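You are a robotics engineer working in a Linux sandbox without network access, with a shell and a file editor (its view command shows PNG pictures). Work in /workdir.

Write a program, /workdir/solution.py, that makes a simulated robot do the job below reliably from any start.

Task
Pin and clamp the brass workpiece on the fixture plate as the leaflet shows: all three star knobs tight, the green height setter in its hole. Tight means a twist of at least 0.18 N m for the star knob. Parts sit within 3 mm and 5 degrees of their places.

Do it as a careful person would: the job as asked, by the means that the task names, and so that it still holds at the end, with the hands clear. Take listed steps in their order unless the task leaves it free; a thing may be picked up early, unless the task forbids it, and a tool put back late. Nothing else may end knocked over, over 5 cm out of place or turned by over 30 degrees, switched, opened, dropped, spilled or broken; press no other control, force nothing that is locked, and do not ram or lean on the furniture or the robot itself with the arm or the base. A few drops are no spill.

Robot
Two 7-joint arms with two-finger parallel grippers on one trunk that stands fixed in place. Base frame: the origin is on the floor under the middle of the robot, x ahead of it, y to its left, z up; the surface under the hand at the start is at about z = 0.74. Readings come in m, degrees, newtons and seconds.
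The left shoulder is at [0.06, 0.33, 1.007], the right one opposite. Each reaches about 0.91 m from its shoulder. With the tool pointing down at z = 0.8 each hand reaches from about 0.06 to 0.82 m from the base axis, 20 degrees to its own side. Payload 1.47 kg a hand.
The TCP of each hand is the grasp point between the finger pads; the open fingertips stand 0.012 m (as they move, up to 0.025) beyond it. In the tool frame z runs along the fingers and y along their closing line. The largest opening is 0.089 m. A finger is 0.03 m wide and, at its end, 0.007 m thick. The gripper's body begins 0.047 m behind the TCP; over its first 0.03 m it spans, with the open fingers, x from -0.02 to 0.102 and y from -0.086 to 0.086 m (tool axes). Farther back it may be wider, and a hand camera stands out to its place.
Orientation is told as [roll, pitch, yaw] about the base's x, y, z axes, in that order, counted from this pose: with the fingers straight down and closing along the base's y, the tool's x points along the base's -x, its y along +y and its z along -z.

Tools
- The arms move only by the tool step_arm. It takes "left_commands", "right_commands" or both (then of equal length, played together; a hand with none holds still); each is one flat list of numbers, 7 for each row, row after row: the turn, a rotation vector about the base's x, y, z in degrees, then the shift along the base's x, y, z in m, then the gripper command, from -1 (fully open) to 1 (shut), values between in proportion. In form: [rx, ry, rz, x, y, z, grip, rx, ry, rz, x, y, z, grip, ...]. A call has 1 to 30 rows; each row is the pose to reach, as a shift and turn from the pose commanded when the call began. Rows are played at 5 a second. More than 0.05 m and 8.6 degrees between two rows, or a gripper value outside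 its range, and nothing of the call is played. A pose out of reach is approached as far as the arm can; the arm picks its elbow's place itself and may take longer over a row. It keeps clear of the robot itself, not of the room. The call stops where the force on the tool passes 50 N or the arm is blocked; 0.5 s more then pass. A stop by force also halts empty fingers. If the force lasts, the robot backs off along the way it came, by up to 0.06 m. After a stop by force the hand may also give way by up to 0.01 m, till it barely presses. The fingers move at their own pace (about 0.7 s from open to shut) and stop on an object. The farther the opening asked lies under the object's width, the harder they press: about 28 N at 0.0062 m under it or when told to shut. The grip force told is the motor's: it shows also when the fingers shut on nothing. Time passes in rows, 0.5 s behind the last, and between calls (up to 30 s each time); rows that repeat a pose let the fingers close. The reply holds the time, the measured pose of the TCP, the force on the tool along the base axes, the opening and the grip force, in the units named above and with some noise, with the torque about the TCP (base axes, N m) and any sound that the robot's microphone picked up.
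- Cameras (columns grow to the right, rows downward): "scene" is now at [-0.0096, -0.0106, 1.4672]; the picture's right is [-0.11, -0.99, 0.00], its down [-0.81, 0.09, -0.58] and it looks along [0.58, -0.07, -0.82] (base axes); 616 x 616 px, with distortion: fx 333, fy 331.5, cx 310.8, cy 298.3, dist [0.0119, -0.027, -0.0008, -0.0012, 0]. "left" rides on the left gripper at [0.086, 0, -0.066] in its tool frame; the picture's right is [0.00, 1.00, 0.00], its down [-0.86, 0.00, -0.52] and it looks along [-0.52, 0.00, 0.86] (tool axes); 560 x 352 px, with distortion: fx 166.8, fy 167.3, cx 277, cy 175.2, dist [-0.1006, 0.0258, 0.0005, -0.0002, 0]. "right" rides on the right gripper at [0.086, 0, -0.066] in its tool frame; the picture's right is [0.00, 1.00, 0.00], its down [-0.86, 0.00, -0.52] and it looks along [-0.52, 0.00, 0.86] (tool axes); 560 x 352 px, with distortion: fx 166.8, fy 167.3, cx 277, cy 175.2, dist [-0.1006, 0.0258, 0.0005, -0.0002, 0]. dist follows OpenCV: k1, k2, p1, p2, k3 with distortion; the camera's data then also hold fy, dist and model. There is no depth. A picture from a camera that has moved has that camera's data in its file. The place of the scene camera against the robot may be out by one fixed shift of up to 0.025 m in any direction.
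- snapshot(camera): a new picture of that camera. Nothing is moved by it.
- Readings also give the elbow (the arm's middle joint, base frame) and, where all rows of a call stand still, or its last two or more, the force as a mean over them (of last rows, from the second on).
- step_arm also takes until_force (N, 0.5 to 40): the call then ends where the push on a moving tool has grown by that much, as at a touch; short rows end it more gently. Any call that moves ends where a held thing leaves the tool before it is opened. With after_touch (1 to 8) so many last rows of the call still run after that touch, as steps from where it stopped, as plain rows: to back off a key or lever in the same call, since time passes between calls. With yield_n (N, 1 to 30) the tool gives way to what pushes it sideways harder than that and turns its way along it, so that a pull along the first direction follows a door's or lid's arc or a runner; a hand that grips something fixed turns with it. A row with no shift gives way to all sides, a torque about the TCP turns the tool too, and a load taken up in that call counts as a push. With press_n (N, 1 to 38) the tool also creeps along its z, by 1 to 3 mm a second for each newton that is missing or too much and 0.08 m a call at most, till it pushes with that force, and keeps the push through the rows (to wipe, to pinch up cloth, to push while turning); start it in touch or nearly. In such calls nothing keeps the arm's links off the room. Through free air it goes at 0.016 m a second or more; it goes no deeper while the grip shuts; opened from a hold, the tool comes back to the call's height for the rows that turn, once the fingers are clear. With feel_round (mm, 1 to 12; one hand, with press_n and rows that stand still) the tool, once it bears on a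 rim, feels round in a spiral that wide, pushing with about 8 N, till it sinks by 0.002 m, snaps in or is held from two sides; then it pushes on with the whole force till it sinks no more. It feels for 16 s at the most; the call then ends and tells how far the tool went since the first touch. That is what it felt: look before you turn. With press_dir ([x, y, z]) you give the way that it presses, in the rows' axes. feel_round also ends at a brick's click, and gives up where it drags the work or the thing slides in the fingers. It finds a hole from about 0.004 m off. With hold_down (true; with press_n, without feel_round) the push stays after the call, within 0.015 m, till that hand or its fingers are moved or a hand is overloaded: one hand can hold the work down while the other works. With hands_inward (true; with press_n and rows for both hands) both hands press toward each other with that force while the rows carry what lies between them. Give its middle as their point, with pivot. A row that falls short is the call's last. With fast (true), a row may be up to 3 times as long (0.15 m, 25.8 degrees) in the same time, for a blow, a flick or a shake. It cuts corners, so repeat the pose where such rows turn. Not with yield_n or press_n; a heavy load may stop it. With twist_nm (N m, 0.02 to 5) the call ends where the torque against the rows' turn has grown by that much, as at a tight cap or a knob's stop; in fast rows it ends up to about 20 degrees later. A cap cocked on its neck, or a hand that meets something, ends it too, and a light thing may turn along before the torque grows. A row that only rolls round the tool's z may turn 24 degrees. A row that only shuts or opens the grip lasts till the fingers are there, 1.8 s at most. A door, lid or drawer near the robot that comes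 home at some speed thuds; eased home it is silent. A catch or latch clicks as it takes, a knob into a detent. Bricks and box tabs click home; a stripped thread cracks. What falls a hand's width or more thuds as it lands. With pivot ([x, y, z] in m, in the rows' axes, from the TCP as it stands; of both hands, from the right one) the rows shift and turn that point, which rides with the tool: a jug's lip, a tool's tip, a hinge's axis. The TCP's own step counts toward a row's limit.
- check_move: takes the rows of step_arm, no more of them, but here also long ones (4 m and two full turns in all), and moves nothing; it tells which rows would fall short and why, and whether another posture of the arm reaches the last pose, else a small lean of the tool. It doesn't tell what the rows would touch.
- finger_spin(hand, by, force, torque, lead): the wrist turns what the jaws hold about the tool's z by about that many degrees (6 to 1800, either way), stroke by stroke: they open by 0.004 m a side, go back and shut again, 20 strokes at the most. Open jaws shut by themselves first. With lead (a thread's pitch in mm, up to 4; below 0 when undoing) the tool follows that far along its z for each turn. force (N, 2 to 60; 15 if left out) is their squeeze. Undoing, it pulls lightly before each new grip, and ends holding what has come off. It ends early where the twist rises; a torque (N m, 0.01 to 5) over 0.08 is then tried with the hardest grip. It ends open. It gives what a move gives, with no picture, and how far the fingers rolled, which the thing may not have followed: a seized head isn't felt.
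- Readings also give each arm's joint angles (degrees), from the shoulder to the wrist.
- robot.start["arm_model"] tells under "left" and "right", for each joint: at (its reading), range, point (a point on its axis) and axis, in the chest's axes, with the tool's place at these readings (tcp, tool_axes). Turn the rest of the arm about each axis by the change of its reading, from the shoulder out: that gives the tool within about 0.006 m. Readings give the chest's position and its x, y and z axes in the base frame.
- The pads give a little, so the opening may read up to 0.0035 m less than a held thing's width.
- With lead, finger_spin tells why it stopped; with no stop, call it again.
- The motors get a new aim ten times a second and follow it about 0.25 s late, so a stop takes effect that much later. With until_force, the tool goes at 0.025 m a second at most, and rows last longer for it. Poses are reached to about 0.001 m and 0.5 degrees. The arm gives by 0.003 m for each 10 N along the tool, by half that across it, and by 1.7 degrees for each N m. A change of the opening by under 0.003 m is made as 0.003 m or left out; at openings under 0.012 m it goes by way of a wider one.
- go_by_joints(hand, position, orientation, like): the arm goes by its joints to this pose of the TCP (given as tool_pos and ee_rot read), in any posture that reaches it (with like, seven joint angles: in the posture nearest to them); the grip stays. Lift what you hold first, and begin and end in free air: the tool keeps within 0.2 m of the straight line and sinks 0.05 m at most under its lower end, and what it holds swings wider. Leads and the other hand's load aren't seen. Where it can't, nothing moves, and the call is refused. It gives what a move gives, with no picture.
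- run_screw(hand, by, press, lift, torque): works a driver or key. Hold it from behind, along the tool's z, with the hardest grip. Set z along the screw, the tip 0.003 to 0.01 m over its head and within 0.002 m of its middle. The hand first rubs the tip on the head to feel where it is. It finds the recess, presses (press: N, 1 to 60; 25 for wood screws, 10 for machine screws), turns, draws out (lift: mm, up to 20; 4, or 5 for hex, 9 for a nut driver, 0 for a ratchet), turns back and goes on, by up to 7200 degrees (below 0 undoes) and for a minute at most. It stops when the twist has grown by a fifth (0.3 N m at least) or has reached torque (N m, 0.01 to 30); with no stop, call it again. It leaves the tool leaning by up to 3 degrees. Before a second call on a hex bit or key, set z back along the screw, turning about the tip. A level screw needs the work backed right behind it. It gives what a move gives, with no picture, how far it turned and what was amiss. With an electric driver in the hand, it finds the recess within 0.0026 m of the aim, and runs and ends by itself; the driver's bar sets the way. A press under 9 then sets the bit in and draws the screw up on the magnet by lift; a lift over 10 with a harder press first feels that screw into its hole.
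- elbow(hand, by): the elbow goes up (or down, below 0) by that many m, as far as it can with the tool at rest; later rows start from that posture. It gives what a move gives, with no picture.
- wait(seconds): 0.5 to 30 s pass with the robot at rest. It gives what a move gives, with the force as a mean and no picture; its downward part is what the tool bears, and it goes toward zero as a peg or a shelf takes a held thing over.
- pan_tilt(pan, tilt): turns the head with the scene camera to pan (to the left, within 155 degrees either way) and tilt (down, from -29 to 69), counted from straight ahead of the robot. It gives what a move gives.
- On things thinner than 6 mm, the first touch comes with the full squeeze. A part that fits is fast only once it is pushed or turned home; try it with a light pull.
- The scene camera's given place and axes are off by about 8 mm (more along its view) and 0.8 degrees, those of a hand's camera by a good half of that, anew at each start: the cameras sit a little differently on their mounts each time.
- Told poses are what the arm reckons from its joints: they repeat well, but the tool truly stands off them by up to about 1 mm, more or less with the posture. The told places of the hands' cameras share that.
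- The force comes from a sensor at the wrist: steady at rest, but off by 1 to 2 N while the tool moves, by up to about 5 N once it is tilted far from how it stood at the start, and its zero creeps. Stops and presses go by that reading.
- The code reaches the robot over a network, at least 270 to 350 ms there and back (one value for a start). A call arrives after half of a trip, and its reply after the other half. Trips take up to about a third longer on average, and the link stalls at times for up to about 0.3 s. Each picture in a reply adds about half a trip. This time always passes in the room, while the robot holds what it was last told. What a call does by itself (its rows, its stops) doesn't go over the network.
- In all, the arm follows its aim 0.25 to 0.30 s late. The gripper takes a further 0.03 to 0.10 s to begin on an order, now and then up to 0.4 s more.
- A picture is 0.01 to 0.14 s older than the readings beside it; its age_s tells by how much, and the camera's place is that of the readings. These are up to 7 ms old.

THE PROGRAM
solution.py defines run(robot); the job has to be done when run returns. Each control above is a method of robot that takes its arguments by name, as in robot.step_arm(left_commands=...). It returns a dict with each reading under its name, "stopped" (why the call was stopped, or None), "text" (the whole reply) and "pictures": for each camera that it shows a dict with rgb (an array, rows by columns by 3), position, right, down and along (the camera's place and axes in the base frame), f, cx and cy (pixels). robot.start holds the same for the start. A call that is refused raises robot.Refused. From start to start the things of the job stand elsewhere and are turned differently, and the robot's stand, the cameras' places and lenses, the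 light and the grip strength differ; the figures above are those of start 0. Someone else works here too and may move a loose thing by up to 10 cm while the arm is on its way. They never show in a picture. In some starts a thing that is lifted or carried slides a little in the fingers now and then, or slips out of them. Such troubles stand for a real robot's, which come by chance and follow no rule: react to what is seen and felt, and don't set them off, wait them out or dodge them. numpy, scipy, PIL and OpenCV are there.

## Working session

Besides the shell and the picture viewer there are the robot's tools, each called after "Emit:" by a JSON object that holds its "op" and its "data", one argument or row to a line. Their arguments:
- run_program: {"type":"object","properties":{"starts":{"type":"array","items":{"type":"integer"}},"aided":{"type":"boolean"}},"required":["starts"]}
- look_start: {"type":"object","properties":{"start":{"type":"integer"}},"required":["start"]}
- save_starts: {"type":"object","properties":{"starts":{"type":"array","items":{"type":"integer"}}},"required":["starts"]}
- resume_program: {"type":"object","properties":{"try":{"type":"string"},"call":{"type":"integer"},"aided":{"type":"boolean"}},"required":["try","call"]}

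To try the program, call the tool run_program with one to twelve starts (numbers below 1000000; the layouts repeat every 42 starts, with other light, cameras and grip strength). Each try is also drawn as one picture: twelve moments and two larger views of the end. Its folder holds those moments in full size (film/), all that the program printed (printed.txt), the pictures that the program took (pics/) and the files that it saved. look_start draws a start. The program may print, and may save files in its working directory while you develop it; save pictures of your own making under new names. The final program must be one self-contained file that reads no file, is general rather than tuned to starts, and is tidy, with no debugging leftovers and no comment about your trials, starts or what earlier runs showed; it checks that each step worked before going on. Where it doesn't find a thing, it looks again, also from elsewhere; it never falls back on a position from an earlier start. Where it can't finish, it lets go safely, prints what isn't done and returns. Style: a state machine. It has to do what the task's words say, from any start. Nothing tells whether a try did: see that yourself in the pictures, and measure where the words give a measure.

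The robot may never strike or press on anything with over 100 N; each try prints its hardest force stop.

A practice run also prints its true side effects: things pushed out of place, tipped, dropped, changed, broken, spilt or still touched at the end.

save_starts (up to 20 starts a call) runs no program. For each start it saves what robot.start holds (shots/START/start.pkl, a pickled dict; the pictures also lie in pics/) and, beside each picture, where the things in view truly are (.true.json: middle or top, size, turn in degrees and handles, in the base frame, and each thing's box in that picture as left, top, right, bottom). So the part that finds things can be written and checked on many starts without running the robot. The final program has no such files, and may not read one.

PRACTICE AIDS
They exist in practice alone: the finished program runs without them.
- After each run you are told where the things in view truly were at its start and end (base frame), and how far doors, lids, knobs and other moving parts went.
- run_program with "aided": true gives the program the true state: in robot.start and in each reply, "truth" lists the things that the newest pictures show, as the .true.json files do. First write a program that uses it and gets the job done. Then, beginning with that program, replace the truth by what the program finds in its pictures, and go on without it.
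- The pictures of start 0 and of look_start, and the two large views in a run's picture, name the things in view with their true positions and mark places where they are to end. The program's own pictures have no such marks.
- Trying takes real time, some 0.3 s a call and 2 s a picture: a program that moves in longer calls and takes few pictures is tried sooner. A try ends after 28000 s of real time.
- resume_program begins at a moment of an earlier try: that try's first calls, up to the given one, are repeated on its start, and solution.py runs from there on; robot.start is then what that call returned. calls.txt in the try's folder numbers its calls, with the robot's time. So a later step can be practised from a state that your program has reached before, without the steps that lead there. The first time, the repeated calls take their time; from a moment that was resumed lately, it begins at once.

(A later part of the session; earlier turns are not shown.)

```bash
cd /workdir && cat src/e_planning.py
```

```text
# ---------------------------------------------------------------- planning

# Round parts, in millimetres. From the top: the width gripped, and the heights down to which the fingers may reach.
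TOP_GRIPS = {PIN: (12, (16, 21)), POST: (18, (15, 23)), SETTER: (26, (14,)), KNOB: (28, (48.5,))}
# At the foot, to hand them over: the width gripped, and the heights between which the fingers touch.
FOOT_GRIPS = {PIN: (12, 0, 18.5), POST: (18, 11, 20.5), SETTER: (12, 0, 9.8), KNOB: (8, 0, 35)}
# Where they are widest: that width, and between which heights.
WIDEST = {PIN: (12, 0, 36), POST: (18, 11, 33), SETTER: (26, 11, 28), KNOB: (32.5, 50, 64)}
APPROACH = 45 * MM


@functools.cache
def spins(step):
    return [Pose(R=turn(Z, degrees)) for degrees in range(0, 360, step)]


def ranked(options, extra):
    """Yields (cost, item) pairs, cheapest first, once a further cost that is dear to work out has been added."""
    waiting = []
    for index, (cost, item) in enumerate(sorted(options, key=lambda option: option[0]) + [(np.inf, None)]):
        while waiting and waiting[0][0] <= cost:
            yield heapq.heappop(waiting)[::2]
        if cost == np.inf:
            return
        cost += extra(item)
        if cost < np.inf:
            heapq.heappush(waiting, (cost, index, item))


def cheapest(options, extra):
    return next(ranked(options, extra), (np.inf, None))


def clearance(points, tool, boxes):
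    """How near points come to boxes in the tool frame, up to 3 cm."""
    local = tool.inverse(points)
    local = local[((local > boxes.min((0, 1)) - 0.03) & (local < boxes.max((0, 1)) + 0.03)).all(1)]
    return min(np.maximum(low - local, local - high).max(1).min(initial=0.03) for low, high in boxes)


class Grasp:
    """A way to hold a part: the tool's pose in the part's frame, and the jaws' openings. Given in millimetres."""

    def __init__(self, fingertips, approach, closing, width, spare, cost):
        self.width, self.opening, self.cost = width * MM, (width + spare) * MM, cost + (spare < 10)
        self.tool = Pose(np.multiply(fingertips, MM) - fingertip(self.width) * approach,
                         np.c_[np.cross(closing, approach), closing, approach])
        self.boxes = np.r_[gripper_boxes(self.opening), gripper_boxes(self.width)[[0, 5]]]


def flat_grasps(middle, width, along, shifts):
    """Grasps of a flat part by two sides, at shifts from its middle."""
    grasps = []
    for lean, shift, spare, way in itertools.product((0, 10, -10, 20, -20, 30, -30), shifts, (12, 7), (1, -1)):
        sin, cos = np.sin(np.radians(lean)), np.cos(np.radians(lean))
        ahead = shift + np.sign(lean) * 15 * (abs(lean) / 37 - 1 + cos)
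        grasps.append(Grasp(middle * X + ahead * along + (1.8 + 15.5 * abs(sin)) * Z, sin * along - cos * Z,
                            way * np.cross(Z, along), width, spare, (lean / 12) ** 2 + abs(shift) / 4))
    return grasps


@functools.cache
def setting_grasps(shape):
    """Grasps from above, in which a part can be put in its place."""
    if not shape.round:
        return flat_grasps(25, 22, X, (0, -8, 8)) if shape is CLAMP else flat_grasps(0, 56, X, (0,))
    width, lows = TOP_GRIPS[shape]
    leans, spares = ((0, 3, -3, 6, -6, 9, -9), (15,)) if shape is KNOB else ((0, 10, -10, 20, -20, 30, -30), (12, 7))
    grasps = []
    for lean, low, spare in itertools.product(leans, lows, spares):
        approach = turn(Y, lean) @ -Z
        cost = (abs(lean) if shape is KNOB else (lean / 18) ** 2) + 0.5 * lows.index(low)
        grasps.append(Grasp((8 * approach[0], 0, low + 15.5 * abs(approach[0])), approach, Y, width, spare, cost))
    return grasps


def side_grasps(width, low, high, edges):
    """Grasps of a round part between two heights, with the fingers' upper edge at one of several."""
    grasps = []
    for (slant, past), edge in itertools.product([*itertools.product((0, 15, -15, 30, -30), (2.6, 4.3, 7, 11)),
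                                                  (60, 16), (75, 16), (90, 15.5)], edges):
        approach = turn(Y, -slant) @ X
        cos, _, sin = approach
        fingertips = np.array([past - 15.5 * abs(sin), 0, edge - 15.5 * cos + 15 * min(sin, 0)])
        on_axis = np.arange(low + 0.5, high)[:, None] * Z - fingertips
        touch = ((on_axis @ approach < -0.5) & (np.abs(on_axis @ np.cross(Y, approach)) < 15)).sum()
        if touch >= 7:
            grasps += [Grasp(fingertips, approach, closing, width, spare, 12 / touch + 14 / past ** 2)
                       for closing in (Y, -Y) for spare in (14, 7)]
    return grasps


@functools.cache
def foot_grasps(shape):
    """Grasps of a round part that leave its top free for the other hand."""
    width, low, high = FOOT_GRIPS[shape]
    return side_grasps(width, low, high, (high, high - 12))


@functools.cache
def any_grasps(shape):
    """All grasps that will do to shift a part to a free spot."""
    if shape is CLAMP:
        return flat_grasps(25, 22, X, (0, -12, 12, -24, 22, 29)) + flat_grasps(26, 71, Y, (0, -9, 9))
    if not shape.round:
        return flat_grasps(0, 56, X, (0, -12, 12))
    width, low, high = WIDEST[shape]
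    length = shape.height / MM
    endwise = [Grasp((past, shift, length / 2), X, way * Z, length, spare, 3 + abs(shift) / 5 + 14 / past ** 2)
               for past, shift, way, spare in itertools.product((2.6, 4.3), (0, 9, -9), (1, -1), (12, 6))]
    return (setting_grasps(shape) + foot_grasps(shape) + endwise
            + side_grasps(width, low, high, [(low + high) / 2 + 15 + shift for shift in (0, 10)]))


def grips_round(shape, grasp):
    """The turns about its own axis in which a part may be gripped."""
    return spins(360 if not shape.round else 60 if shape is KNOB and 0.02 < grasp.width < 0.04 else 10)


def at_rest(shape, pose):
    """The nearest attitude in which a part rests on a level top."""
    tilt = angle_between(pose.axis, Z)
    if not shape.round or tilt < 35:
        return swing(pose.axis, Z) @ pose.R
    return swing(pose.axis, -Z if tilt > 155 else across(pose.axis, Z)) @ pose.R


class Place:
    """Where a part is to go; lead is the last stretch, on which it is guided by a hole or a pin."""

    def __init__(self, shape, pose, lead, turns, label=None):
        self.shape, self.pose, self.lead, self.turns, self.label = shape, pose, lead * MM, turns, label
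        self.part, self.done, self.checked, self.turned = None, False, False, 0


def leaflet_places(plate):
    """The places of all parts, in the order of the leaflet."""
    steps = [(PIN, (1, 3), -12, 12, 0, "left pin"), (PIN, (1, 5), -12, 12, 0, "right pin"),
             (BOARD, (1, 4), 0, 24, 90, "spoil board"), (WORKPIECE, (1, 4), 12, 12, 90, "workpiece"),
             (POST, (4, 4), -11, 11, 0, "far post"), (POST, (1, 0), -11, 11, 0, "left post"),
             (POST, (1, 8), -11, 11, 0, "right post"),
             (CLAMP, (4, 4), 22, 9, 180, "far clamp"), (CLAMP, (1, 0), 22, 9, -90, "left clamp"),
             (CLAMP, (1, 8), 22, 9, 90, "right clamp"),
             (KNOB, (3, 4), 0, 32, 0, "far knob"), (KNOB, (1, 1), 0, 32, 0, "left knob"),
             (KNOB, (1, 7), 0, 32, 0, "right knob"),
             (SETTER, (4, 7), -11, 11, 0, "height setter")]
    return [Place(shape, plate @ Pose(np.r_[hole(*cell), level] * MM + PLATE_HEIGHT * Z, turn(Z, yaw)), lead,
                  spins(15 if shape.round else 360 if shape is CLAMP else 180), label)
            for shape, cell, level, lead, yaw, label in steps]


class Planner:
    """Knows what stands on the bench, and finds grasps, ways and viewpoints that keep clear of it."""

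    def __init__(self, hands, plate):
        self.hands, self.plate = hands, plate
        self.things, self.clutter, self.ground = [], np.zeros((0, 3)), None
        self.doubt, self.chance = 0, np.random.default_rng(0)

    def obstacles(self, but=(), near=None):
        points = np.concatenate([self.clutter] + [t.cloud for t in self.things if t not in but])
        points = points[points[:, 2] > self.plate.p[2] + MM]
        return points if near is None else points[np.linalg.norm(points - near, axis=1) < 0.25]

    def room(self, points, tool, boxes):
        corners = np.stack([boxes[:, list(k), range(3)] for k in itertools.product((0, 1), repeat=3)])
        return min(clearance(points, tool, boxes), (corners @ tool.R[2]).min() + tool.p[2] - self.plate.p[2])

    def holding_cost(self, hand, tool, grasp, points, rise):
        """What it costs to come down from a height to a pose, and to work the jaws there among these points."""
        strain = hand.strain(tool.shifted(rise * Z))
        if strain == np.inf or self.room(points, tool, grasp.boxes) < 0:
            return np.inf
        tight = max(0, 5 * MM - self.room(points, tool.shifted(4 * MM * Z), grasp.boxes)) / (2 * MM)
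        return strain + hand.strain(tool) / 4 + tight ** 2

    def attitude_cost(self, axes):
        """What a leaning tool costs. After mishaps, chance has a say, so that other ways get tried."""
        if axes[2, 2] > -0.64 or abs(axes[2, 1]) > 0.68:
            return np.inf
        return 7 * (1 + axes[2, 2]) + (axes[2, 1] / 0.3) ** 2 + self.doubt * self.chance.random()

    def picks(self, parts, family, but=()):
        """Yields the ways in which either hand can pick up one of the parts, cheapest first."""
        options, points = [], {part: self.obstacles((part, *but), part.centre) for part in parts}
        for part in parts:
            poses = [part.pose] + [part.pose @ Pose(PIN.height * Z, turn(X, 180))] * (part.shape is PIN)
            for pose, grasp in itertools.product(poses, family(part.shape)):
                for spin in grips_round(part.shape, grasp):
                    cost = grasp.cost + self.attitude_cost(pose.R @ spin.R @ grasp.tool.R)
                    options += [(cost, SimpleNamespace(hand=hand, part=part, pose=pose, grasp=grasp, held=spin @ grasp.tool))
                                for hand in self.hands if cost < np.inf]
        return ranked(options, lambda p: self.holding_cost(p.hand, p.pose @ p.held, p.grasp, points[p.part], 0.03))

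    def setting(self, hand, grasp, held, place, but):
        """The cost, and the best pose for the part, when it is put in a place with this grasp."""
        points, poses = self.obstacles(but, place.pose.p), [place.pose @ spin for spin in place.turns]
        return cheapest([(self.attitude_cost(pose.R @ held.R), pose) for pose in poses],
                        lambda pose: self.holding_cost(hand, pose @ held, grasp, points, place.lead + 0.012))

    def in_the_way(self, place, loose):
        """The loose parts that lie where a part has to pass on its way into a place."""
        def blocks(part):
            local = place.pose.inverse(part.cloud)
            local[:, 2] = np.where(local[:, 2] > 0, place.shape.height * 0.8, local[:, 2])
            return place.shape.gap(local).min() < 3 * MM
        return [part for part in loose if blocks(part)]

    def plan(self, parts, place, but=()):
        """The cheapest way to bring one of the parts into a place: directly, or else by a handover."""
        setting = functools.cache(lambda hand, grasp, part: self.setting(hand, grasp, grasp.tool, place, (part, *but))[0])
        best = SimpleNamespace(cost=np.inf, pick=None, handover=None, place=place)
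        for cost, pick in self.picks(parts, setting_grasps, but):
            if cost >= best.cost:
                break
            if cost + setting(pick.hand, pick.grasp, pick.part) < best.cost:
                best.cost, best.pick = cost + setting(pick.hand, pick.grasp, pick.part), pick
        if best.pick or not place.shape.round:
            return best
        for cost, pick in itertools.islice(self.picks(parts, foot_grasps, but), 120):
            if cost >= best.cost - 0.5:
                break
            takes = ranked([(cost + grasp.cost, grasp) for grasp in setting_grasps(place.shape)],
                           lambda grasp: setting(pick.hand.other, grasp, pick.part))
            for total, grasp in itertools.islice(takes, 5):
                handover = total < best.cost - 0.5 and self.handover(pick, grasp)
                if handover:
                    best.cost, best.pick, best.handover = total, pick, handover
        return best

    def handover(self, pick, grasp):
        """Where and how the hands can meet so that the other one takes the part over by its top."""
        giver, taker, shape = pick.hand, pick.hand.other, pick.part.shape
        givers_boxes, takers_boxes = gripper_boxes(pick.grasp.opening), gripper_boxes(grasp.opening)
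        options = []
        for held in (spin @ grasp.tool for spin in spins(60 if shape is KNOB else 30)):
            gap = min(clearance(held(gripper_cloud(grasp.opening)), pick.held, givers_boxes),
                      clearance(pick.held(gripper_cloud(pick.grasp.opening)), held, takers_boxes))
            bodies = clearance(held(gripper_cloud(grasp.opening)), pick.held, givers_boxes[-4:])
            if gap < 1.5 * MM or bodies < 15 * MM:
                continue
            apart = unit(pick.held.axis - held.axis)
            down = across(pick.held.axis + held.axis + 1e-3 * pick.held.R[:, 0], apart)
            upright = np.c_[-Z, -giver.side * Y, np.cross(Z, giver.side * Y)] @ np.array([down, apart, np.cross(down, apart)])
            for yaw, pitch, ahead in itertools.product((0, 25, -25), (0, 25, -25, 90, -90, 180), (-0.125, -0.085)):
                axes = turn(Z, yaw) @ turn(Y, pitch) @ upright
                leans = [angle_between(axes @ h.axis, -Z) for h in (pick.held, held)]
                if max(leans) < 100:
                    pose = Pose(np.r_[self.plate.p[0] + ahead, 0, self.plate.p[2]] - axes @ shape.centre, axes)
                    cost = sum(leans) / 30 + abs(yaw) / 40 + 10 * ahead - 30 * bodies
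                    options.append((cost, SimpleNamespace(pose=pose, held=held, grasp=grasp)))
        points = self.obstacles((pick.part,))

        def height_cost(meeting):
            for height in (0.08, 0.1, 0.125, 0.15, 0.18):
                pose = meeting.pose.shifted(height * Z)
                strain = giver.strain(pose @ pick.held) + taker.strain(pose @ meeting.held)
                if strain == np.inf:
                    break
                if min(self.room(points, pose @ pick.held, givers_boxes),
                       self.room(points, pose @ meeting.held, takers_boxes)) > 0.022:
                    meeting.pose = pose
                    return strain + 8 * (height - 0.08)
            return np.inf

        return cheapest(options, height_cost)[1]

    def spare_places(self, part):
        """Free spots on the mat where a part can be put down, or for an upright knob, free holes."""
        attitude = at_rest(part.shape, part.pose)
        if part.shape is KNOB and attitude[2, 2] > 0.5:
            holes = [Place(KNOB, self.plate.shifted(np.r_[hole(*cell), 4] * MM), 12, spins(15))
                     for cell in ((4, 1), (4, 0), (3, 0), (4, 8), (3, 8))]
            return [p for p in holes if not self.in_the_way(p, [t for t in self.things if t.shape in SIGNS and t is not part])]
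        ground = self.ground
        free = cv2.distanceTransform((ground.map == MAT).astype(np.uint8), cv2.DIST_L2, 5).ravel() * ground.CELL
        spots = ground.points[free > part.shape.radius + 0.035]
        spots = spots[cKDTree(self.obstacles((part,))[:, :2]).query(spots[:, :2])[0] > part.shape.radius + 0.014]
        places = []
        while len(spots) and len(places) < 10:
            spot = spots[np.argmin(sum(np.linalg.norm(spots - hand.shoulder, axis=1) ** 4 for hand in self.hands))]
            spots = spots[np.linalg.norm(spots - spot, axis=1) > 0.035]
            places.append(spot)
        return [Place(part.shape, Pose(spot - (axes @ part.shape.centre) * (1, 1, 0)
                                       - (part.shape.rims[:, :3] @ axes[2]).min() * Z, axes), 0, spins(360))
                for spot in places for axes in (turn(Z, yaw) @ attitude for yaw in range(0, 360, 45))]

    def plan_aside(self, part, then=None):
        """A way to put a part down on a free spot; if then is given, so that it can go on from there to that place."""
        checks = 0
        for cost, pick in itertools.islice(self.picks([part], any_grasps), 8):
            for place in self.spare_places(Thing(part.shape, pick.pose)):
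                if self.setting(pick.hand, pick.grasp, pick.held, place, (part,))[0] > 4 + cost:
                    continue
                if not then or self.plan([Thing(part.shape, place.pose)], then, (part,)).cost < 6 + checks:
                    return SimpleNamespace(cost=cost, pick=pick, handover=None, place=place)
                checks += 1
                if checks % 12 == 0:
                    break
        return None

    def route(self, hand, goal, opening):
        """Goals that take a hand, with what it holds, clear of everything to a pose."""
        start, boxes = hand.goal, gripper_boxes(opening)
        if hand.part:
            cloud = hand.in_hand(hand.part.shape.cloud)
            boxes = np.r_[boxes, [[cloud.min(0), cloud.max(0)]]]
        points = np.r_[self.obstacles((hand.part,)), hand.other.cloud(hand.other.pose, hand.other.opening)]
        needs = [self.room(points, pose, boxes) - MM for pose in (start, goal)]
        ways = [[goal]]
        for draw, rise in itertools.product((0, 0.07, 0.15), (0, 0.03, 0.07, 0.12, 0.18)):
            level = max(start.p[2], goal.p[2]) + rise
            ways.append([hand.eased(Pose(np.r_[p.p[:2], level] + draw * across(hand.shoulder - p.p, Z), p.R))
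                         for p in (start, goal)] + [goal])
        best = (-np.inf, None)
        for way in ways:
            shortfall = 0
            for pose in hand.path(way, 0.02):
                need = min(0.022, *(n + 0.4 * np.linalg.norm(pose.p - end.p) for n, end in zip(needs, (start, goal))))
                shortfall = min(shortfall, self.room(points, pose, boxes) - need, MAX_STRETCH + 2 * MM - hand.posture(pose).stretch)
                if shortfall < best[0]:
                    break
            if shortfall >= 0:
                return way
            best = max(best, (shortfall, way), key=lambda option: option[0])
        if best[0] < -0.012:
            raise Trouble(f"no clear way for the {hand.name} hand")
        return best[1]

    def viewpoint(self, hand, point, offset, direction, yaw):
        """A clear tool pose that has the point at an offset; it leans, turns and rises as far as it must."""
        axis = np.cross(across(point - hand.shoulder, Z), Z)
        options = []
        for lean, more, rise in itertools.product(range(-10, 61, 5), (0, 15, -15, 30, -30), (0, 0.03, 0.07)):
            axes = tool_axes(turn(axis, lean) @ direction, yaw + more)
            options.append((abs(lean) / 15 + abs(more) / 30 + 30 * rise, Pose(point + rise * Z - axes @ offset, axes)))
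        points, boxes = self.obstacles(), gripper_boxes(FULL_OPENING)
        return cheapest(options, lambda pose: hand.strain(pose) + (0 if self.room(points, pose, boxes) > 0.025 else np.inf))[1]

    def watch_pose(self, worker, tools, point):
        """A pose from which the other hand sees a point from the side, while the worker goes through these poses."""
        hand = worker.other
        sight = unit(tools[0](CAMERA_IN_TOOL) - point)
        homeward = across(hand.shoulder - point, Z)
        options = []
        for swivel, elevation, distance, roll in itertools.product(range(-30, 91, 15), (35, 45, 55), (0.08, 0.11, 0.15, 0.2),
                                                                   (0, 45, -45, 90, -90)):
            outward = turn(Z, -hand.side * swivel) @ homeward
            direction = -(np.cos(np.radians(elevation)) * outward + np.sin(np.radians(elevation)) * Z)
            below = across(-Z, direction)
            axes = turn(direction, roll) @ np.c_[below, np.cross(direction, below), direction]
            pose = Pose(point - distance * direction, axes)
            cross = np.linalg.norm(np.cross(sight, unit(pose(CAMERA_IN_TOOL) - point)))
            options.append((20 * distance + 1.5 / max(cross, 0.05) + abs(swivel) / 90, pose))
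        points, boxes = self.obstacles((worker.part,), point), gripper_boxes(FULL_OPENING)
        arm = np.concatenate([worker.cloud(tool, worker.opening + 0.012) for tool in tools])
        screens = [(gripper_shape(worker.opening), tools[0])] + [(t.shape, t.pose) for t in self.things if t is not worker.part]

        def trouble(pose):
            strain, eye = hand.strain(pose), pose(CAMERA_IN_TOOL)
            if strain == np.inf or self.room(points, pose, boxes) < 0.015 or clearance(arm, pose, boxes) < 0.025:
                return np.inf
            return strain + 3 * any(solid.entry(at.inverse(eye), (point - eye) @ at.R) < 1
                                    for shape, at in screens for solid in shape.solids)

        return cheapest(options, trouble)[1]
```

```bash
cd /workdir && sed -n 1,270p src/f_job.py
```

```text
# ---------------------------------------------------------------- the job

KIT = [[PIN_HOLDER], [KNOB_HOLDER], [BOARD], [WORKPIECE], [CLAMP] * 3, [SETTER], [KNOB] * 3 + [POST] * 3, [PIN] * 2]
HOLDERS = (PIN_HOLDER, KNOB_HOLDER)
THREAD_PITCH, THREAD_TRAVEL = 1.5, 6
KNOB_OPENING = 43 * MM
SNUG_TWIST, TIGHT_TWIST = 0.25, 0.35
MAX_MISHAPS = 30


def backed(tool, distance):
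    return tool.shifted(-distance * tool.axis)


def misplacement(shape, pose, goal):
    """How far a pose is from a goal, in metres and degrees; turns that leave the shape alike do not count."""
    if shape.round:
        angle = angle_between(pose.axis, goal.axis)
    else:
        angle = min(np.linalg.norm(turn_vector(pose.R @ (goal @ spin).R.T)) for spin in spins(360 if shape is CLAMP else 180))
    return np.linalg.norm(pose(shape.centre) - goal(shape.centre)), angle


class Job:
    """The state machine: each state does one thing, checks it, and returns the next state."""

    def __init__(self, robot):
        self.link = Link(robot)
        self.hands = left, right = Hand(self.link, "left"), Hand(self.link, "right")
        left.other, right.other = right, left
        self.planner, self.places, self.plan, self.hand = None, [], None, None
        self.mishaps = self.retries = self.surveys = self.unseen = 0
        self.suspect = None

    def run(self):
        state = self.stand_back
        state = getattr(self, FIRST[0]) #DEV
        while state:
            log('STATE', state.__name__, self.link.reading['clock'], self.link.robot.n, round(time.process_time())) #DEV
            checkpoint(self, state) #DEV
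            try:
                state = state()
            except Trouble as trouble:
                print(f"{state.__name__}: {trouble}")
                log('TROUBLE', trouble) #DEV
                self.mishaps += 1
                state = self.recover if self.mishaps < MAX_MISHAPS + 5 else self.finish

    # ---- moving and looking

    def travel(self, hand, goal, opening=None):
        """Takes a hand along a clear way to a pose."""
        if opening is not None:
            hand.set_grip(opening)
        hand.raise_elbow()
        hand.move(*self.planner.route(hand, goal, max(hand.opening, opening or 0)))

    def send_to_rest(self, *hands):
        for hand in hands:
            if np.linalg.norm(hand.goal.p - hand.rest.p) > 0.01:
                self.travel(hand, hand.rest, None if hand.part else FULL_OPENING)
                hand.untangle()

    def tour(self, hand, stops):
        """Pictures from a hand's camera at those of the stops that it can reach."""
        self.send_to_rest(hand.other)
        views = []
        for stop in stops:
            pose = self.planner.viewpoint(hand, *stop)
            if pose:
                self.travel(hand, pose, FULL_OPENING)
                views.append(hand.view())
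        return views

    def finder(self, views, but=()):
        """A finder for new views, which are first lined up on the plate where enough of it shows."""
        plate = self.planner.plate
        finder = Finder(views, self.planner.ground, [t for t in self.planner.things if t not in but])
        for view in views:
            seen = refine(PLATE, plate, [view], [0.7] * 3 + [0.25] * 3, (2.5, 1.5, 1.5))
            count, share = edge_support(PLATE, seen, view)
            if count > 300 and share > 0.6:
                view.camera = plate @ seen.inverse @ view.camera
        return finder

    def loose_parts(self):
        placed = [place.part for place in self.places]
        return [t for t in self.planner.things if t.shape in SIGNS and t.shape not in HOLDERS and t not in placed]

    def movable_things(self):
        """All but the parts that are screwed down or built upon."""
        placed = [place for place in self.places if place.part]
        fixed = [a.part for a, b in itertools.combinations(placed, 2) if a.shape.gap(a.pose.inverse(b.part.cloud)).min() < 3 * MM]
        fixed += [place.part for place in placed if place.turned]
        return [t for t in self.planner.things if t.shape in SIGNS and t not in fixed]

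    def missing(self):
        return sum(map(len, KIT)) - sum(t.shape in SIGNS for t in self.planner.things)

    # ---- getting to know the bench

    def stand_back(self):
        for hand in sorted(self.hands, key=lambda hand: -hand.side * hand.pose.p[1]):
            hand.go_by_joints(hand.rest)
        return self.locate_plate

    def locate_plate(self):
        for pan, tilt in ((0, 52), (12, 46), (-12, 58)):
            self.link.call("pan_tilt", pan=pan, tilt=tilt)
            score, plate = match_plate(View(self.link.picture("scene")), np.array([0.6, 0, 0.756]),
                                       np.array([0.27, 0.35]), 2 * MM, [0], [-4, 0, 4])
            log('plate', score, plate.p) #DEV
            if score > 0.45:
                self.planner = Planner(self.hands, plate)
                self.planner.things = [Thing(LEAFLET, Pose(plate.p + (0.15, y, 0), EASEL)) for y in (0, 0.42)]
                return self.calibrate
        raise Trouble("the fixture plate is not in sight")

    def survey_stops(self, hand, spots):
        top = self.planner.plate.p + PLATE_HEIGHT * Z
        return [(top + (x, hand.side * y, 0.16), np.zeros(3), -Z, hand.side * yaw) for x, y, yaw in spots]

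    def calibrate(self):
        """Measures how each hand's camera sits, and where the plate is, while taking a first look round."""
        guess, tours, plates = self.planner.plate, [], []
        top = guess.p + PLATE_HEIGHT * Z
        for hand in self.hands:
            hand.mount, hand.bias = Pose(), np.zeros(3)
            outward = across(top - hand.shoulder, Z)
            sideways = np.cross(outward, Z)
            slants = [(0, sideways, 0), (45, sideways, 28), (90, outward, 22), (135, outward, -22), (180, sideways, 0)]
            views = self.tour(hand, self.survey_stops(hand, [(-0.13, 0.33, 20), (0.04, 0.33, 20), (0.04, 0.12, 0), (-0.13, 0.12, 0)]))
            close = self.tour(hand, [(top, np.array([0.035, 0, 0.125]), turn(axis, lean) @ -Z, hand.side * yaw)
                                     for yaw, axis, lean in slants])
            views += close + self.tour(hand, self.survey_stops(hand, [(0, 0.27, 180), (0, 0.25, 90)]))
            seen = [(view, match_plate(view, top, 0.06, 2 * MM, np.arange(-12, 13, 8) * MM, [0])[1]) for view in close]
            for _ in range(2):
                sightings = [(view.told, view.camera.inverse @ pose) for view, start in seen
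                             for pose in [sight_plate(view, start)] if pose]
                if len(sightings) < 3:
                    raise Trouble(f"the {hand.name} camera sees too little of the plate")
                hand.mount, plate, misfits = calibrate(sightings)
                for view in views:
                    view.camera = view.told @ hand.mount
                seen = [(view, plate) for view in views]
            log('calibration', hand.mount.p / MM, turn_vector(hand.mount.R), plate.p, turn_vector(plate.R), misfits.round(2)) #DEV
            if np.sum(misfits < 1) < 4:
                raise Trouble(f"the {hand.name} camera's pictures of the plate disagree")
            tours.append(views)
            plates.append(plate)
        plate = Pose(np.mean([p.p for p in plates], 0), turn(Z, np.mean([turn_vector(p.R)[2] for p in plates])))
        for hand, views, own in zip(self.hands, tours, plates):
            hand.bias = plate.p - own.p
            for view in views:
                view.camera = view.camera.shifted(hand.bias)
        self.planner.plate, self.places = plate, leaflet_places(plate)
        self.map_bench(tours[0] + tours[1])
        return self.survey if self.unseen else self.choose

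    def map_bench(self, views):
        """Finds everything afresh in views of the whole bench."""
        planner, plate = self.planner, self.planner.plate
        ground = planner.ground = Ground(views, plate)
        known = [Thing(PLATE, plate)] + [Thing(LUG, plate @ Pose(side * 0.1295 * Y)) for side in (1, -1)]
        finder = Finder(views, ground, known + [place.part for place in self.places if place.part])
        finder.find_leaflet(plate)
        for shapes in KIT:
            if KNOB in shapes:
                ground.rule_out_neighbours(views, finder.known)
                finder = Finder(views, ground, finder.known)
            finder.find_missing(shapes, plate.p[:2] - (0.22, 0.46), plate.p[:2] + (0.33, 0.43))
        planner.things, planner.clutter = finder.known, ground.clutter(views, finder.known)
        self.unseen = self.missing()
        log_things(self) #DEV

    def survey(self):
        """Looks over the whole bench again, each time from other places."""
        self.surveys += 1
        if self.surveys > 4:
            return self.finish
        shift, views = 0.025 * (-1) ** self.surveys * (1 + self.surveys // 3), []
        for hand in self.hands:
            spots = [(-0.13, 0.36, 20), (-0.12, 0.12, 0), (0.02, 0.05, 30), (0.12, 0.16, 20), (0.12, 0.33, 20),
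                     (0.1, 0.3, 100), (0.08, 0.25, 180), (-0.08, 0.25, 180), (0, 0.2, 270)]
            views += self.tour(hand, self.survey_stops(hand, [(x + shift, y - shift, yaw) for x, y, yaw in spots]))
        self.map_bench(views)
        return self.choose

    def search(self):
        """Looks round a spot where something was not as expected."""
        planner, spot = self.planner, np.r_[self.suspect[:2], self.planner.plate.p[2] + 0.16]
        hand = min(self.hands, key=lambda hand: np.linalg.norm(spot - hand.shoulder))
        views = self.tour(hand, [(spot + (x, hand.side * y, 0), np.zeros(3), -Z, hand.side * yaw) for x, y, yaw in
                                 [(-0.04, 0.07, 20), (-0.04, -0.07, 0), (0.07, -0.05, 45), (0.05, 0.03, 110), (0, 0, 190)]])
        finder, gone = self.finder(views), []
        for thing in self.movable_things():
            if np.linalg.norm(thing.centre[:2] - spot[:2]) < 0.16 and nearest_views(views, thing.centre, 1):
                thing.pose = finder.settle(thing.shape, thing.pose)
                if finder.merit(thing.shape, thing.pose)[1] < 0.45:
                    gone.append(thing)
        for place in self.places:
            if place.part in gone or (place.part and not self.is_seated(place, place.part.pose)):
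                place.part, place.done = None, False
        finder = Finder(views, planner.ground, [t for t in planner.things if t not in gone])
        for shapes in KIT:
            finder.find_missing(shapes, spot[:2] - 0.17, spot[:2] + 0.17)
        planner.things, self.suspect = finder.known, None
        log_things(self) #DEV
        return self.survey if self.missing() > self.unseen else self.choose

    # ---- bringing one part to its place

    @staticmethod
    def is_seated(place, pose):
        sunk = np.clip(place.pose.p[2] - pose.p[2], 0, 8 * MM) * (place.shape is KNOB)
        if place.shape is PIN and pose.axis[2] < 0:
            pose = pose @ Pose(PIN.height * Z, turn(X, 180))
        way, angle = misplacement(place.shape, pose.shifted(sunk * Z), place.pose)
        return way < 2.5 * MM and angle < 4.5

    def choose(self):
        """Decides what to do for the leaflet's next step."""
        planner, loose = self.planner, self.loose_parts()
        knobs = [place for place in self.places if place.shape is KNOB]
        to_check = [place for place in knobs if not place.checked] * all(place.done for place in knobs)
        place = next(iter(to_check + [place for place in self.places if not place.done]), None)
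        self.retries = 0
        if place is None or self.mishaps >= MAX_MISHAPS:
            return self.finish
        blockers = planner.in_the_way(place, loose)
        for part in blockers:
            if part.shape is place.shape and self.is_seated(place, part.pose):
                place.part, place.done = part, place.shape is not KNOB
                return self.choose
        if place.part:
            self.plan = SimpleNamespace(place=place)
            return self.tighten
        parts = blockers[:1] or [part for part in loose if part.shape is place.shape]
        if not parts:
            return self.survey
        if len(blockers) > 1 or parts[0].shape is not place.shape:
            self.plan = planner.plan_aside(parts[0])
        else:
            self.plan = planner.plan(parts, place)
            if not self.plan.pick:
                neighbours = sorted(set(loose) - set(parts), key=lambda t: min(np.linalg.norm(t.centre - p.centre) for p in parts))
                asides = itertools.chain((planner.plan_aside(part, place) for part in parts),
                                         (planner.plan_aside(part) for part in neighbours[:2]))
                self.plan = next(filter(None, asides), None)
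        if not self.plan:
            self.suspect = parts[0].centre
            raise Trouble(f"no way to grip a {parts[0].shape.name}")
        log('PLAN', place.label, self.plan.place.label, round(self.plan.cost, 1), self.plan.pick.hand.name, self.plan.pick.part.centre, 'handover' * bool(self.plan.handover)) #DEV
        return self.fetch

    def fetch(self):
        """Takes a last look at the part, grips it and lifts it."""
        pick = self.plan.pick
        hand, part, grasp = pick.hand, pick.part, pick.grasp
        self.hand, self.grasp, self.suspect, part.pose = hand, grasp, part.centre, pick.pose
        self.send_to_rest(hand.other)
        self.travel(hand, hand.eased(backed(part.pose @ pick.held, APPROACH), 0.64), grasp.opening)
        finder = self.finder([hand.view()], (part,))
        pose = refine(part.shape, part.pose, finder.views, [1.5, 1.5, 0.3, 0.7, 0.7, 3])
        log_fit('fetch', finder, part.shape, part.pose, pose) #DEV
        if not finder.bears_out(part.shape, pose):
            self.planner.things.remove(part)
            raise Trouble(f"the {part.shape.name} is not where it was")
```

```bash
cd /workdir && sed -n 271,530p src/f_job.py; cat dev_head.py dev/full.py
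```

```text
        part.pose = pose
        tool = pose @ pick.held
        if hand.feel(backed(tool, 0.7 * APPROACH), tool, force=5):
            if np.linalg.norm(hand.pose.p - tool.p) > 2 * MM:
                raise Trouble(f"the fingers met something on the way to the {part.shape.name}")
            hand.move(backed(hand.goal, 0.5 * MM))
        self.take(hand, part, grasp)
        hand.move(hand.goal.shifted(0.03 * Z), pace=0.012)
        self.check_hold(hand)
        return self.hand_over if self.plan.handover else self.align if self.plan.place.lead else self.put_down

    def take(self, hand, part, grasp):
        hand.open_to(0)
        if not -4 * MM < hand.opening - grasp.width < (5.5 if grasp.width == 28 * MM else 2) * MM:
            raise Trouble(f"the {part.shape.name} is not between the {hand.name} fingers")
        hand.part, hand.width = part, hand.opening
        hand.in_hand = hand.as_gripped = hand.pose.inverse @ part.pose

    def check_hold(self, hand):
        self.suspect = hand.pose.p
        hand.part.pose = hand.pose @ hand.in_hand
        if not hand.holds:
            raise Trouble(f"the {hand.part.shape.name} has slipped out")

    def measure(self, hand, views):
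        """Finds how a part sits in the fingers; returns a finder for these views."""
        part, tool = hand.part, hand.pose
        finder = self.finder(views, (part,))
        expected = tool @ hand.as_gripped
        pose = finder.track(part.shape, expected, tool)
        log_fit('measure', finder, part.shape, expected, pose, tool) #DEV
        part.pose, hand.in_hand = pose, tool.inverse @ pose
        way, angle = misplacement(part.shape, pose, expected)
        if way > 2 * MM or angle > 4:
            hand.as_gripped = hand.in_hand
        return finder

    def hand_over(self):
        """Passes a lying part to the other hand, which takes it by its top."""
        giver, taker, meeting = self.hand, self.hand.other, self.plan.handover
        part = giver.part
        self.travel(giver, meeting.pose @ self.plan.pick.held)
        self.check_hold(giver)
        self.travel(taker, backed(meeting.pose @ meeting.held, APPROACH), meeting.grasp.opening)
        self.check_hold(giver)
        self.measure(giver, [giver.view(), taker.view()])
        tool = part.pose @ meeting.held
        if taker.feel(backed(tool, 0.7 * APPROACH), tool, force=5):
            raise Trouble("the hands met at the handover")
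        self.take(taker, part, meeting.grasp)
        giver.part, self.hand, self.grasp = None, taker, meeting.grasp
        giver.open_to(self.plan.pick.grasp.width + 16 * MM)
        giver.move(backed(giver.goal, 0.06), pace=0.015)
        self.check_hold(taker)
        self.send_to_rest(giver)
        return self.align

    def align(self):
        """Holds the part just over its place, and corrects it by the pictures of both hands."""
        hand, place, planner = self.hand, self.plan.place, self.planner
        part = hand.part
        self.target = planner.setting(hand, self.grasp, hand.in_hand.inverse, place, (part,))[1]
        if not self.target:
            raise Trouble(f"the {part.shape.name} cannot be set down as it is held")
        tools = [self.tool_over(place.lead + 0.012), self.tool_over(0)]
        self.travel(hand, tools[0])
        self.check_hold(hand)
        post = planner.watch_pose(hand, tools, self.target.p + (place.lead + 0.012) * Z)
        if post:
            self.travel(hand.other, post, FULL_OPENING)
        self.watchers = [hand] + [hand.other] * bool(post)
        for look in range(4):
            self.check_hold(hand)
            self.measure(hand, [watcher.view() for watcher in self.watchers])
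            goal = self.tool_over(place.lead + 0.004)
            off = np.linalg.norm((part.pose.p - self.target.p)[:2])
            log('   off', (part.pose.p - self.target.p) / MM, turn_vector(part.pose.R @ self.target.R.T).round(2)) #DEV
            if look and off < 0.7 * MM and misplacement(part.shape, part.pose, self.target)[1] < 0.8:
                break
            if hand.feel(goal, force=5):
                hand.move(hand.goal.shifted(0.006 * Z))
        return self.insert

    def tool_over(self, height):
        return self.target.shifted(height * Z) @ self.hand.in_hand.inverse

    def insert(self):
        """Lowers the part in short, soft steps till it sits; where it rests on a rim, it circles ever wider."""
        hand, place = self.hand, self.plan.place
        line, radius = self.tool_over(0), 0
        hand.move(self.tool_over(place.lead + 0.002))
        while True:
            short = hand.pose.p[2] - line.p[2]
            aim = line.shifted(max(short - 3.5 * MM, -4 * MM) * Z)
            ring = at_height(circle(radius, 8 + round(3 * radius / MM)), 0) if radius else []
            stop = hand.play([aim.shifted(offset) for offset in ring] + [aim])
            left = hand.pose.p[2] - line.p[2]
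            log('   step', round(radius / MM, 1), ((hand.pose.p - line.p) / MM).round(1), hand.read('force')) #DEV
            self.check_hold(hand)
            if short - left > 1.2 * MM and not stop:
                line, radius = line.shifted(bool(radius) * (hand.pose.p - line.p) * (1, 1, 0)), 0
            elif left < 1.5 * MM or (left < 3 * MM and radius):
                hand.play([line.shifted(left * Z)])
                return self.release
            elif radius < 2.5 * MM and not stop:
                radius += 0.7 * MM
            else:
                hand.move(line.shifted((place.lead + 0.006) * Z), pace=0.005)
                raise Trouble(f"the {place.shape.name} sticks {left / MM:.0f} mm short of its seat")

    def release(self):
        """Lets go, draws back, and sees whether the part sits."""
        hand, place = self.hand, self.plan.place
        part, hand.part = hand.part, None
        hand.open_to(self.grasp.opening)
        hand.move(backed(hand.goal, 0.03), pace=0.01)
        finder = self.finder([watcher.view() for watcher in self.watchers], (part,))
        part.pose = refine(part.shape, self.target, finder.views, [1, 1, 1, 2, 2, 2])
        log_fit('seated', finder, part.shape, self.target, part.pose) #DEV
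        self.send_to_rest(hand.other)
        if not finder.bears_out(part.shape, part.pose) or (place.label and not self.is_seated(place, part.pose)):
            raise Trouble(f"the {part.shape.name} does not sit as it should")
        place.part, place.done, place.turned, self.suspect = part, place.shape is not KNOB, 0, None
        return self.choose

    def put_down(self):
        """Lays the part on a free spot."""
        hand, self.target = self.hand, self.plan.place.pose
        self.travel(hand, self.tool_over(0.02))
        self.check_hold(hand)
        self.measure(hand, [hand.view()])
        hand.move(self.tool_over(0.008))
        hand.feel(self.tool_over(-0.005), force=2, pace=0.002)
        hand.part.pose, hand.part = self.target, None
        hand.open_to(self.grasp.opening + 0.004)
        hand.move(backed(hand.goal, 0.03), pace=0.01)
        return self.search if self.retries else self.choose

    # ---- the knobs

    def tighten(self):
        """Spins a knob down unless it is down already, and twists it tight."""
        place = self.plan.place
        knob, self.suspect = place.part, place.pose.p
        knob.pose = Pose(np.r_[place.pose.p[:2], knob.pose.p[2]], at_rest(KNOB, knob.pose))
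        _, pick = next(self.planner.picks([knob], setting_grasps), (0, None))
        if not pick:
            raise Trouble("no way to grip the knob")
        hand, tool = pick.hand, knob.pose @ pick.held
        self.send_to_rest(hand.other)
        self.travel(hand, backed(tool, 0.03), pick.grasp.opening)
        if hand.feel(tool, force=5):
            raise Trouble("the fingers met something on the way to the knob")
        snug = place.done
        for _ in range(6):
            if snug and self.twist(hand):
                break
            snug = self.spin(hand, place, 1080)
            depth = THREAD_TRAVEL * MM if snug else min(THREAD_TRAVEL, THREAD_PITCH * place.turned / 360) * MM
            rolls = [Pose(np.r_[tool.p[:2], place.pose.p[2] + pick.held.p[2] - depth],
                          swing(hand.pose.axis, tool.axis) @ hand.pose.R) @ spin for spin in spins(60)]
            hand.move(min(rolls, key=lambda pose: abs(hand.posture(pose).roll)))
            hand.raise_elbow()
        else:
            raise Trouble("the knob turns without getting tight")
        if place.turned < 180 * THREAD_TRAVEL / THREAD_PITCH:
            self.spin(hand, place, -place.turned - 120)
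            raise Trouble("the knob jams before it is down")
        knob.pose = Pose(place.pose.p - THREAD_TRAVEL * MM * Z, at_rest(KNOB, hand.pose @ pick.held.inverse))
        hand.move(backed(hand.goal, 0.03), pace=0.01)
        for other in self.places:
            other.checked = other is place or (other.checked and place.done)
        place.done, self.suspect = True, None
        return self.choose

    def spin(self, hand, place, degrees):
        """Turns a knob stroke by stroke; tells whether it has come to bear."""
        reply = self.link.call("finger_spin", hand=hand.name, by=degrees, force=15, lead=THREAD_PITCH * np.sign(degrees),
                               **({"torque": SNUG_TWIST} if degrees > 0 else {}))
        log('   spin', (hand.told.p - hand.aim.p) / MM, hand.read('moment'), hand.opening, hand.read('joint angles')) #DEV
        hand.aim, place.turned = hand.told, max(0, place.turned + np.copysign(reply["fingers rolled"], degrees))
        hand.open_to(KNOB_OPENING)
        return "twist" in reply["text"]

    def twist(self, hand):
        """Grips a knob and turns it on by small steps; tells whether the wrist, at rest, feels it to be tight."""
        start = hand.goal
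        hand.play([start] * 3)
        unloaded = hand.read("moment")
        hand.open_to(0)
        for degrees in range(2, 50, 2):
            hand.play([start @ Pose(R=turn(Z, degrees))] * 3)
            tight = (unloaded - hand.read("moment")) @ start.axis >= TIGHT_TWIST
            if tight:
                break
        log('   twist', degrees, hand.read('moment') - unloaded, hand.opening) #DEV
        hand.open_to(KNOB_OPENING)
        return tight

    # ---- mishaps and the end

    def recover(self):
        """Gets the hands free or goes on with what they hold, and has a look at what went wrong."""
        if not self.places:
            return self.stand_back
        self.planner.doubt = 1.5
        for hand in self.hands:
            if hand.part and not hand.holds:
                self.suspect = hand.pose.p
                self.planner.things.remove(hand.part)
                hand.part = None
            if not hand.part and hand.pose.p[2] < hand.rest.p[2] - 0.05:
                hand.open_to(max(hand.opening, 0.012) + 0.008)
                hand.play(hand.path([backed(hand.goal, 0.04)], 0.01))
        if not any(hand.part for hand in self.hands):
            return self.choose if self.suspect is None else self.search
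        self.retries += 1
        self.send_to_rest(self.hand.other)
        if self.retries % 3 == 0 or self.mishaps >= MAX_MISHAPS:
            return self.give_back
        if self.plan.handover and self.hand is self.plan.pick.hand:
            return self.hand_over
        return self.align if self.plan.place.lead else self.put_down

    def give_back(self):
        """Finds a spot for a part that cannot be brought to its place as it is held."""
        hand, pick, planner = self.hand, self.plan.pick, self.planner
        places = planner.spare_places(Thing(hand.part.shape, pick.pose if hand is pick.hand else Pose()))
        _, place = cheapest([(index / 20, place) for index, place in enumerate(places)],
                            lambda place: planner.setting(hand, self.grasp, hand.in_hand.inverse, place, (hand.part,))[0])
        if not place:
            raise Trouble(f"no spot to put the {hand.part.shape.name} down")
        self.plan = SimpleNamespace(pick=pick, handover=None, place=place)
        return self.align if place.lead else self.put_down

    def finish(self):
        """Lets go of anything still held, takes the hands away and tells what is left undone."""
        for hand in sorted(self.hands, key=lambda hand: bool(hand.part)):
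            try:
                if hand.holds:
                    hand.feel(hand.goal.shifted((self.planner.plate.p[2] - hand.goal.p[2]) * Z), force=3)
                    hand.open_to(hand.opening + 0.012)
                    hand.move(backed(hand.goal, 0.04), pace=0.01)
                hand.part = None
                if self.planner:
                    self.send_to_rest(hand)
            except Trouble as trouble:
                print(trouble)
        undone = [place.label for place in self.places or leaflet_places(Pose()) if not place.done]
        print("Not done: " + ", ".join(undone) if undone else "The set-up is complete.")


def run(robot):
    Job(robot).run()


# ---------------------------------------------------------------- DEV
import pickle, time, traceback, io
def log(*a):
    with open('log.txt','a') as f: f.write(' '.join(str(v) for v in a)+'\n')
np.set_printoptions(suppress=True, precision=4, linewidth=200)
class Recorder:
    def __init__(s, robot):
        s._r=robot; s.Refused=robot.Refused; s.start=robot.start; s.n=0; s.clock=0
        s.f=open('calls.pkl','wb'); pickle.dump(('start',{},robot.start),s.f)
    def __getattr__(s,name):
        def call(**kw):
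            try: rep=getattr(s._r,name)(**kw)
            except s.Refused as e:
                pickle.dump((name,kw,('refused',str(e))),s.f); log('REFUSED',name,e); raise
            s.n+=1; s.clock=rep.get('clock',s.clock)
            pickle.dump((name,kw,rep),s.f); s.f.flush()
            extra=[l for l in rep['text'].split('\n') if not l.startswith(('clock','left_','right_','chest','head','taken','left joints','right joints'))]
            if extra and name!='check_move': log(f'   [{s.n} t={s.clock}]',name,{k:v for k,v in kw.items() if 'commands' not in k},extra)
            return rep
        return call

import os
TRUTH={}
NAMES={'dowel pin':PIN,'black heel post':POST,'green height setter':SETTER,'star knob':KNOB,'brown spoil board':BOARD,'brass workpiece':WORKPIECE,'red strap clamp':CLAMP,'pin holder':PIN_HOLDER,'knob holder':KNOB_HOLDER}
def log_things(job):
    for t in job.planner.things:
        if t.shape in SIGNS or t.shape is LEAFLET: log('   thing',t.shape.name,t.centre.round(3),int(angle_between(t.pose.axis,Z)))
FITS=[0]
def log_fit(tag,finder,shape,before,pose,tool=None):
    B=np.eye(3) if tool is None else tool.R
    FITS[0]+=1
    log('   fit',FITS[0],tag,shape.name,((pose(shape.centre)-before(shape.centre))@B/MM).round(2),(turn_vector(pose.R@before.R.T)@B).round(2),'merit',np.round(finder.merit(shape,pose),2),[round(edge_support(shape,pose,v)[1],2) for v in finder.views])
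    ims=[]
    for v in finder.views:
        pts,px,_=v.outline(shape,pose); ok=v.shows(pts,px); c=v.project(pose(shape.centre))
        r=max(30,np.abs(px-c).max()*1.25); k=150/r
        im=cv2.warpAffine(v.rgb,np.array([[k,0,150-k*c[0]],[0,k,150-k*c[1]]]),(300,300),flags=cv2.INTER_CUBIC)
        im=(255*(im/255.)**0.7).astype(np.uint8)
        for p,o in zip(px,ok):
            if o: cv2.circle(im,tuple(np.round((p-c)*k+150).astype(int).tolist()),1,(255,0,255),-1)
        cv2.putText(im,f'{FITS[0]} {tag}',(3,14),0,.5,(255,255,0)); ims.append(im)
    cv2.imwrite(f'fit_{FITS[0]:03d}.png',np.hstack(ims)[...,::-1])
SHAPES={k:v for k,v in list(globals().items()) if isinstance(v,Shape)}
class Pk(pickle.Pickler):
    def persistent_id(s,o):
        if isinstance(o,Shape): return next(k for k,v in SHAPES.items() if v is o)
        if isinstance(o,Recorder): return 'robot'
        if isinstance(o,type) and o.__name__ in ('Pose','Thing','Ground','Planner','Place','Grasp','Hand','Link','Job','View','Solid','Finder') and o is globals()[o.__name__]: return 'class:'+o.__name__
class Un(pickle.Unpickler):
    def persistent_load(s,k): return s.robot if k=='robot' else globals()[k[6:]] if k.startswith('class:') else SHAPES[k]
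def checkpoint(job,state):
    if job.places:
        r=job.link.reading; job.link.reading={k:v for k,v in r.items() if k!='pictures'}
        os.makedirs('ck',exist_ok=True)
        with open(f'ck/{job.link.robot.n:04d}.pkl','wb') as f: Pk(f).dump((job,state.__name__))
    if STOP(job,state.__name__): raise SystemError('stop')
STOP=lambda job,name: False
RESUME=None; FIRST=['stand_back']; PATCH=lambda job: None
def run(robot):
    robot=Recorder(robot)
    try:
        if RESUME:
            u=Un(open(f'/workdir/runs/{RESUME[0]}/ck/{RESUME[1]:04d}.pkl','rb')); u.robot=robot; job,name=u.load(); robot.n=RESUME[1]
            FIRST[0]=RESUME[2] if len(RESUME)>2 else name; job.link.reading=robot.start if 'left_tool_pos' in robot.start else job.link.reading; PATCH(job)
        else: job=Job(robot)
        job.run()
    except Exception as e:
        log(traceback.format_exc()); print('ERR',repr(e)[:200])
    print('t',robot.clock,'cpu',round(time.process_time()))
STOP=lambda job,name: job.mishaps>=8
```

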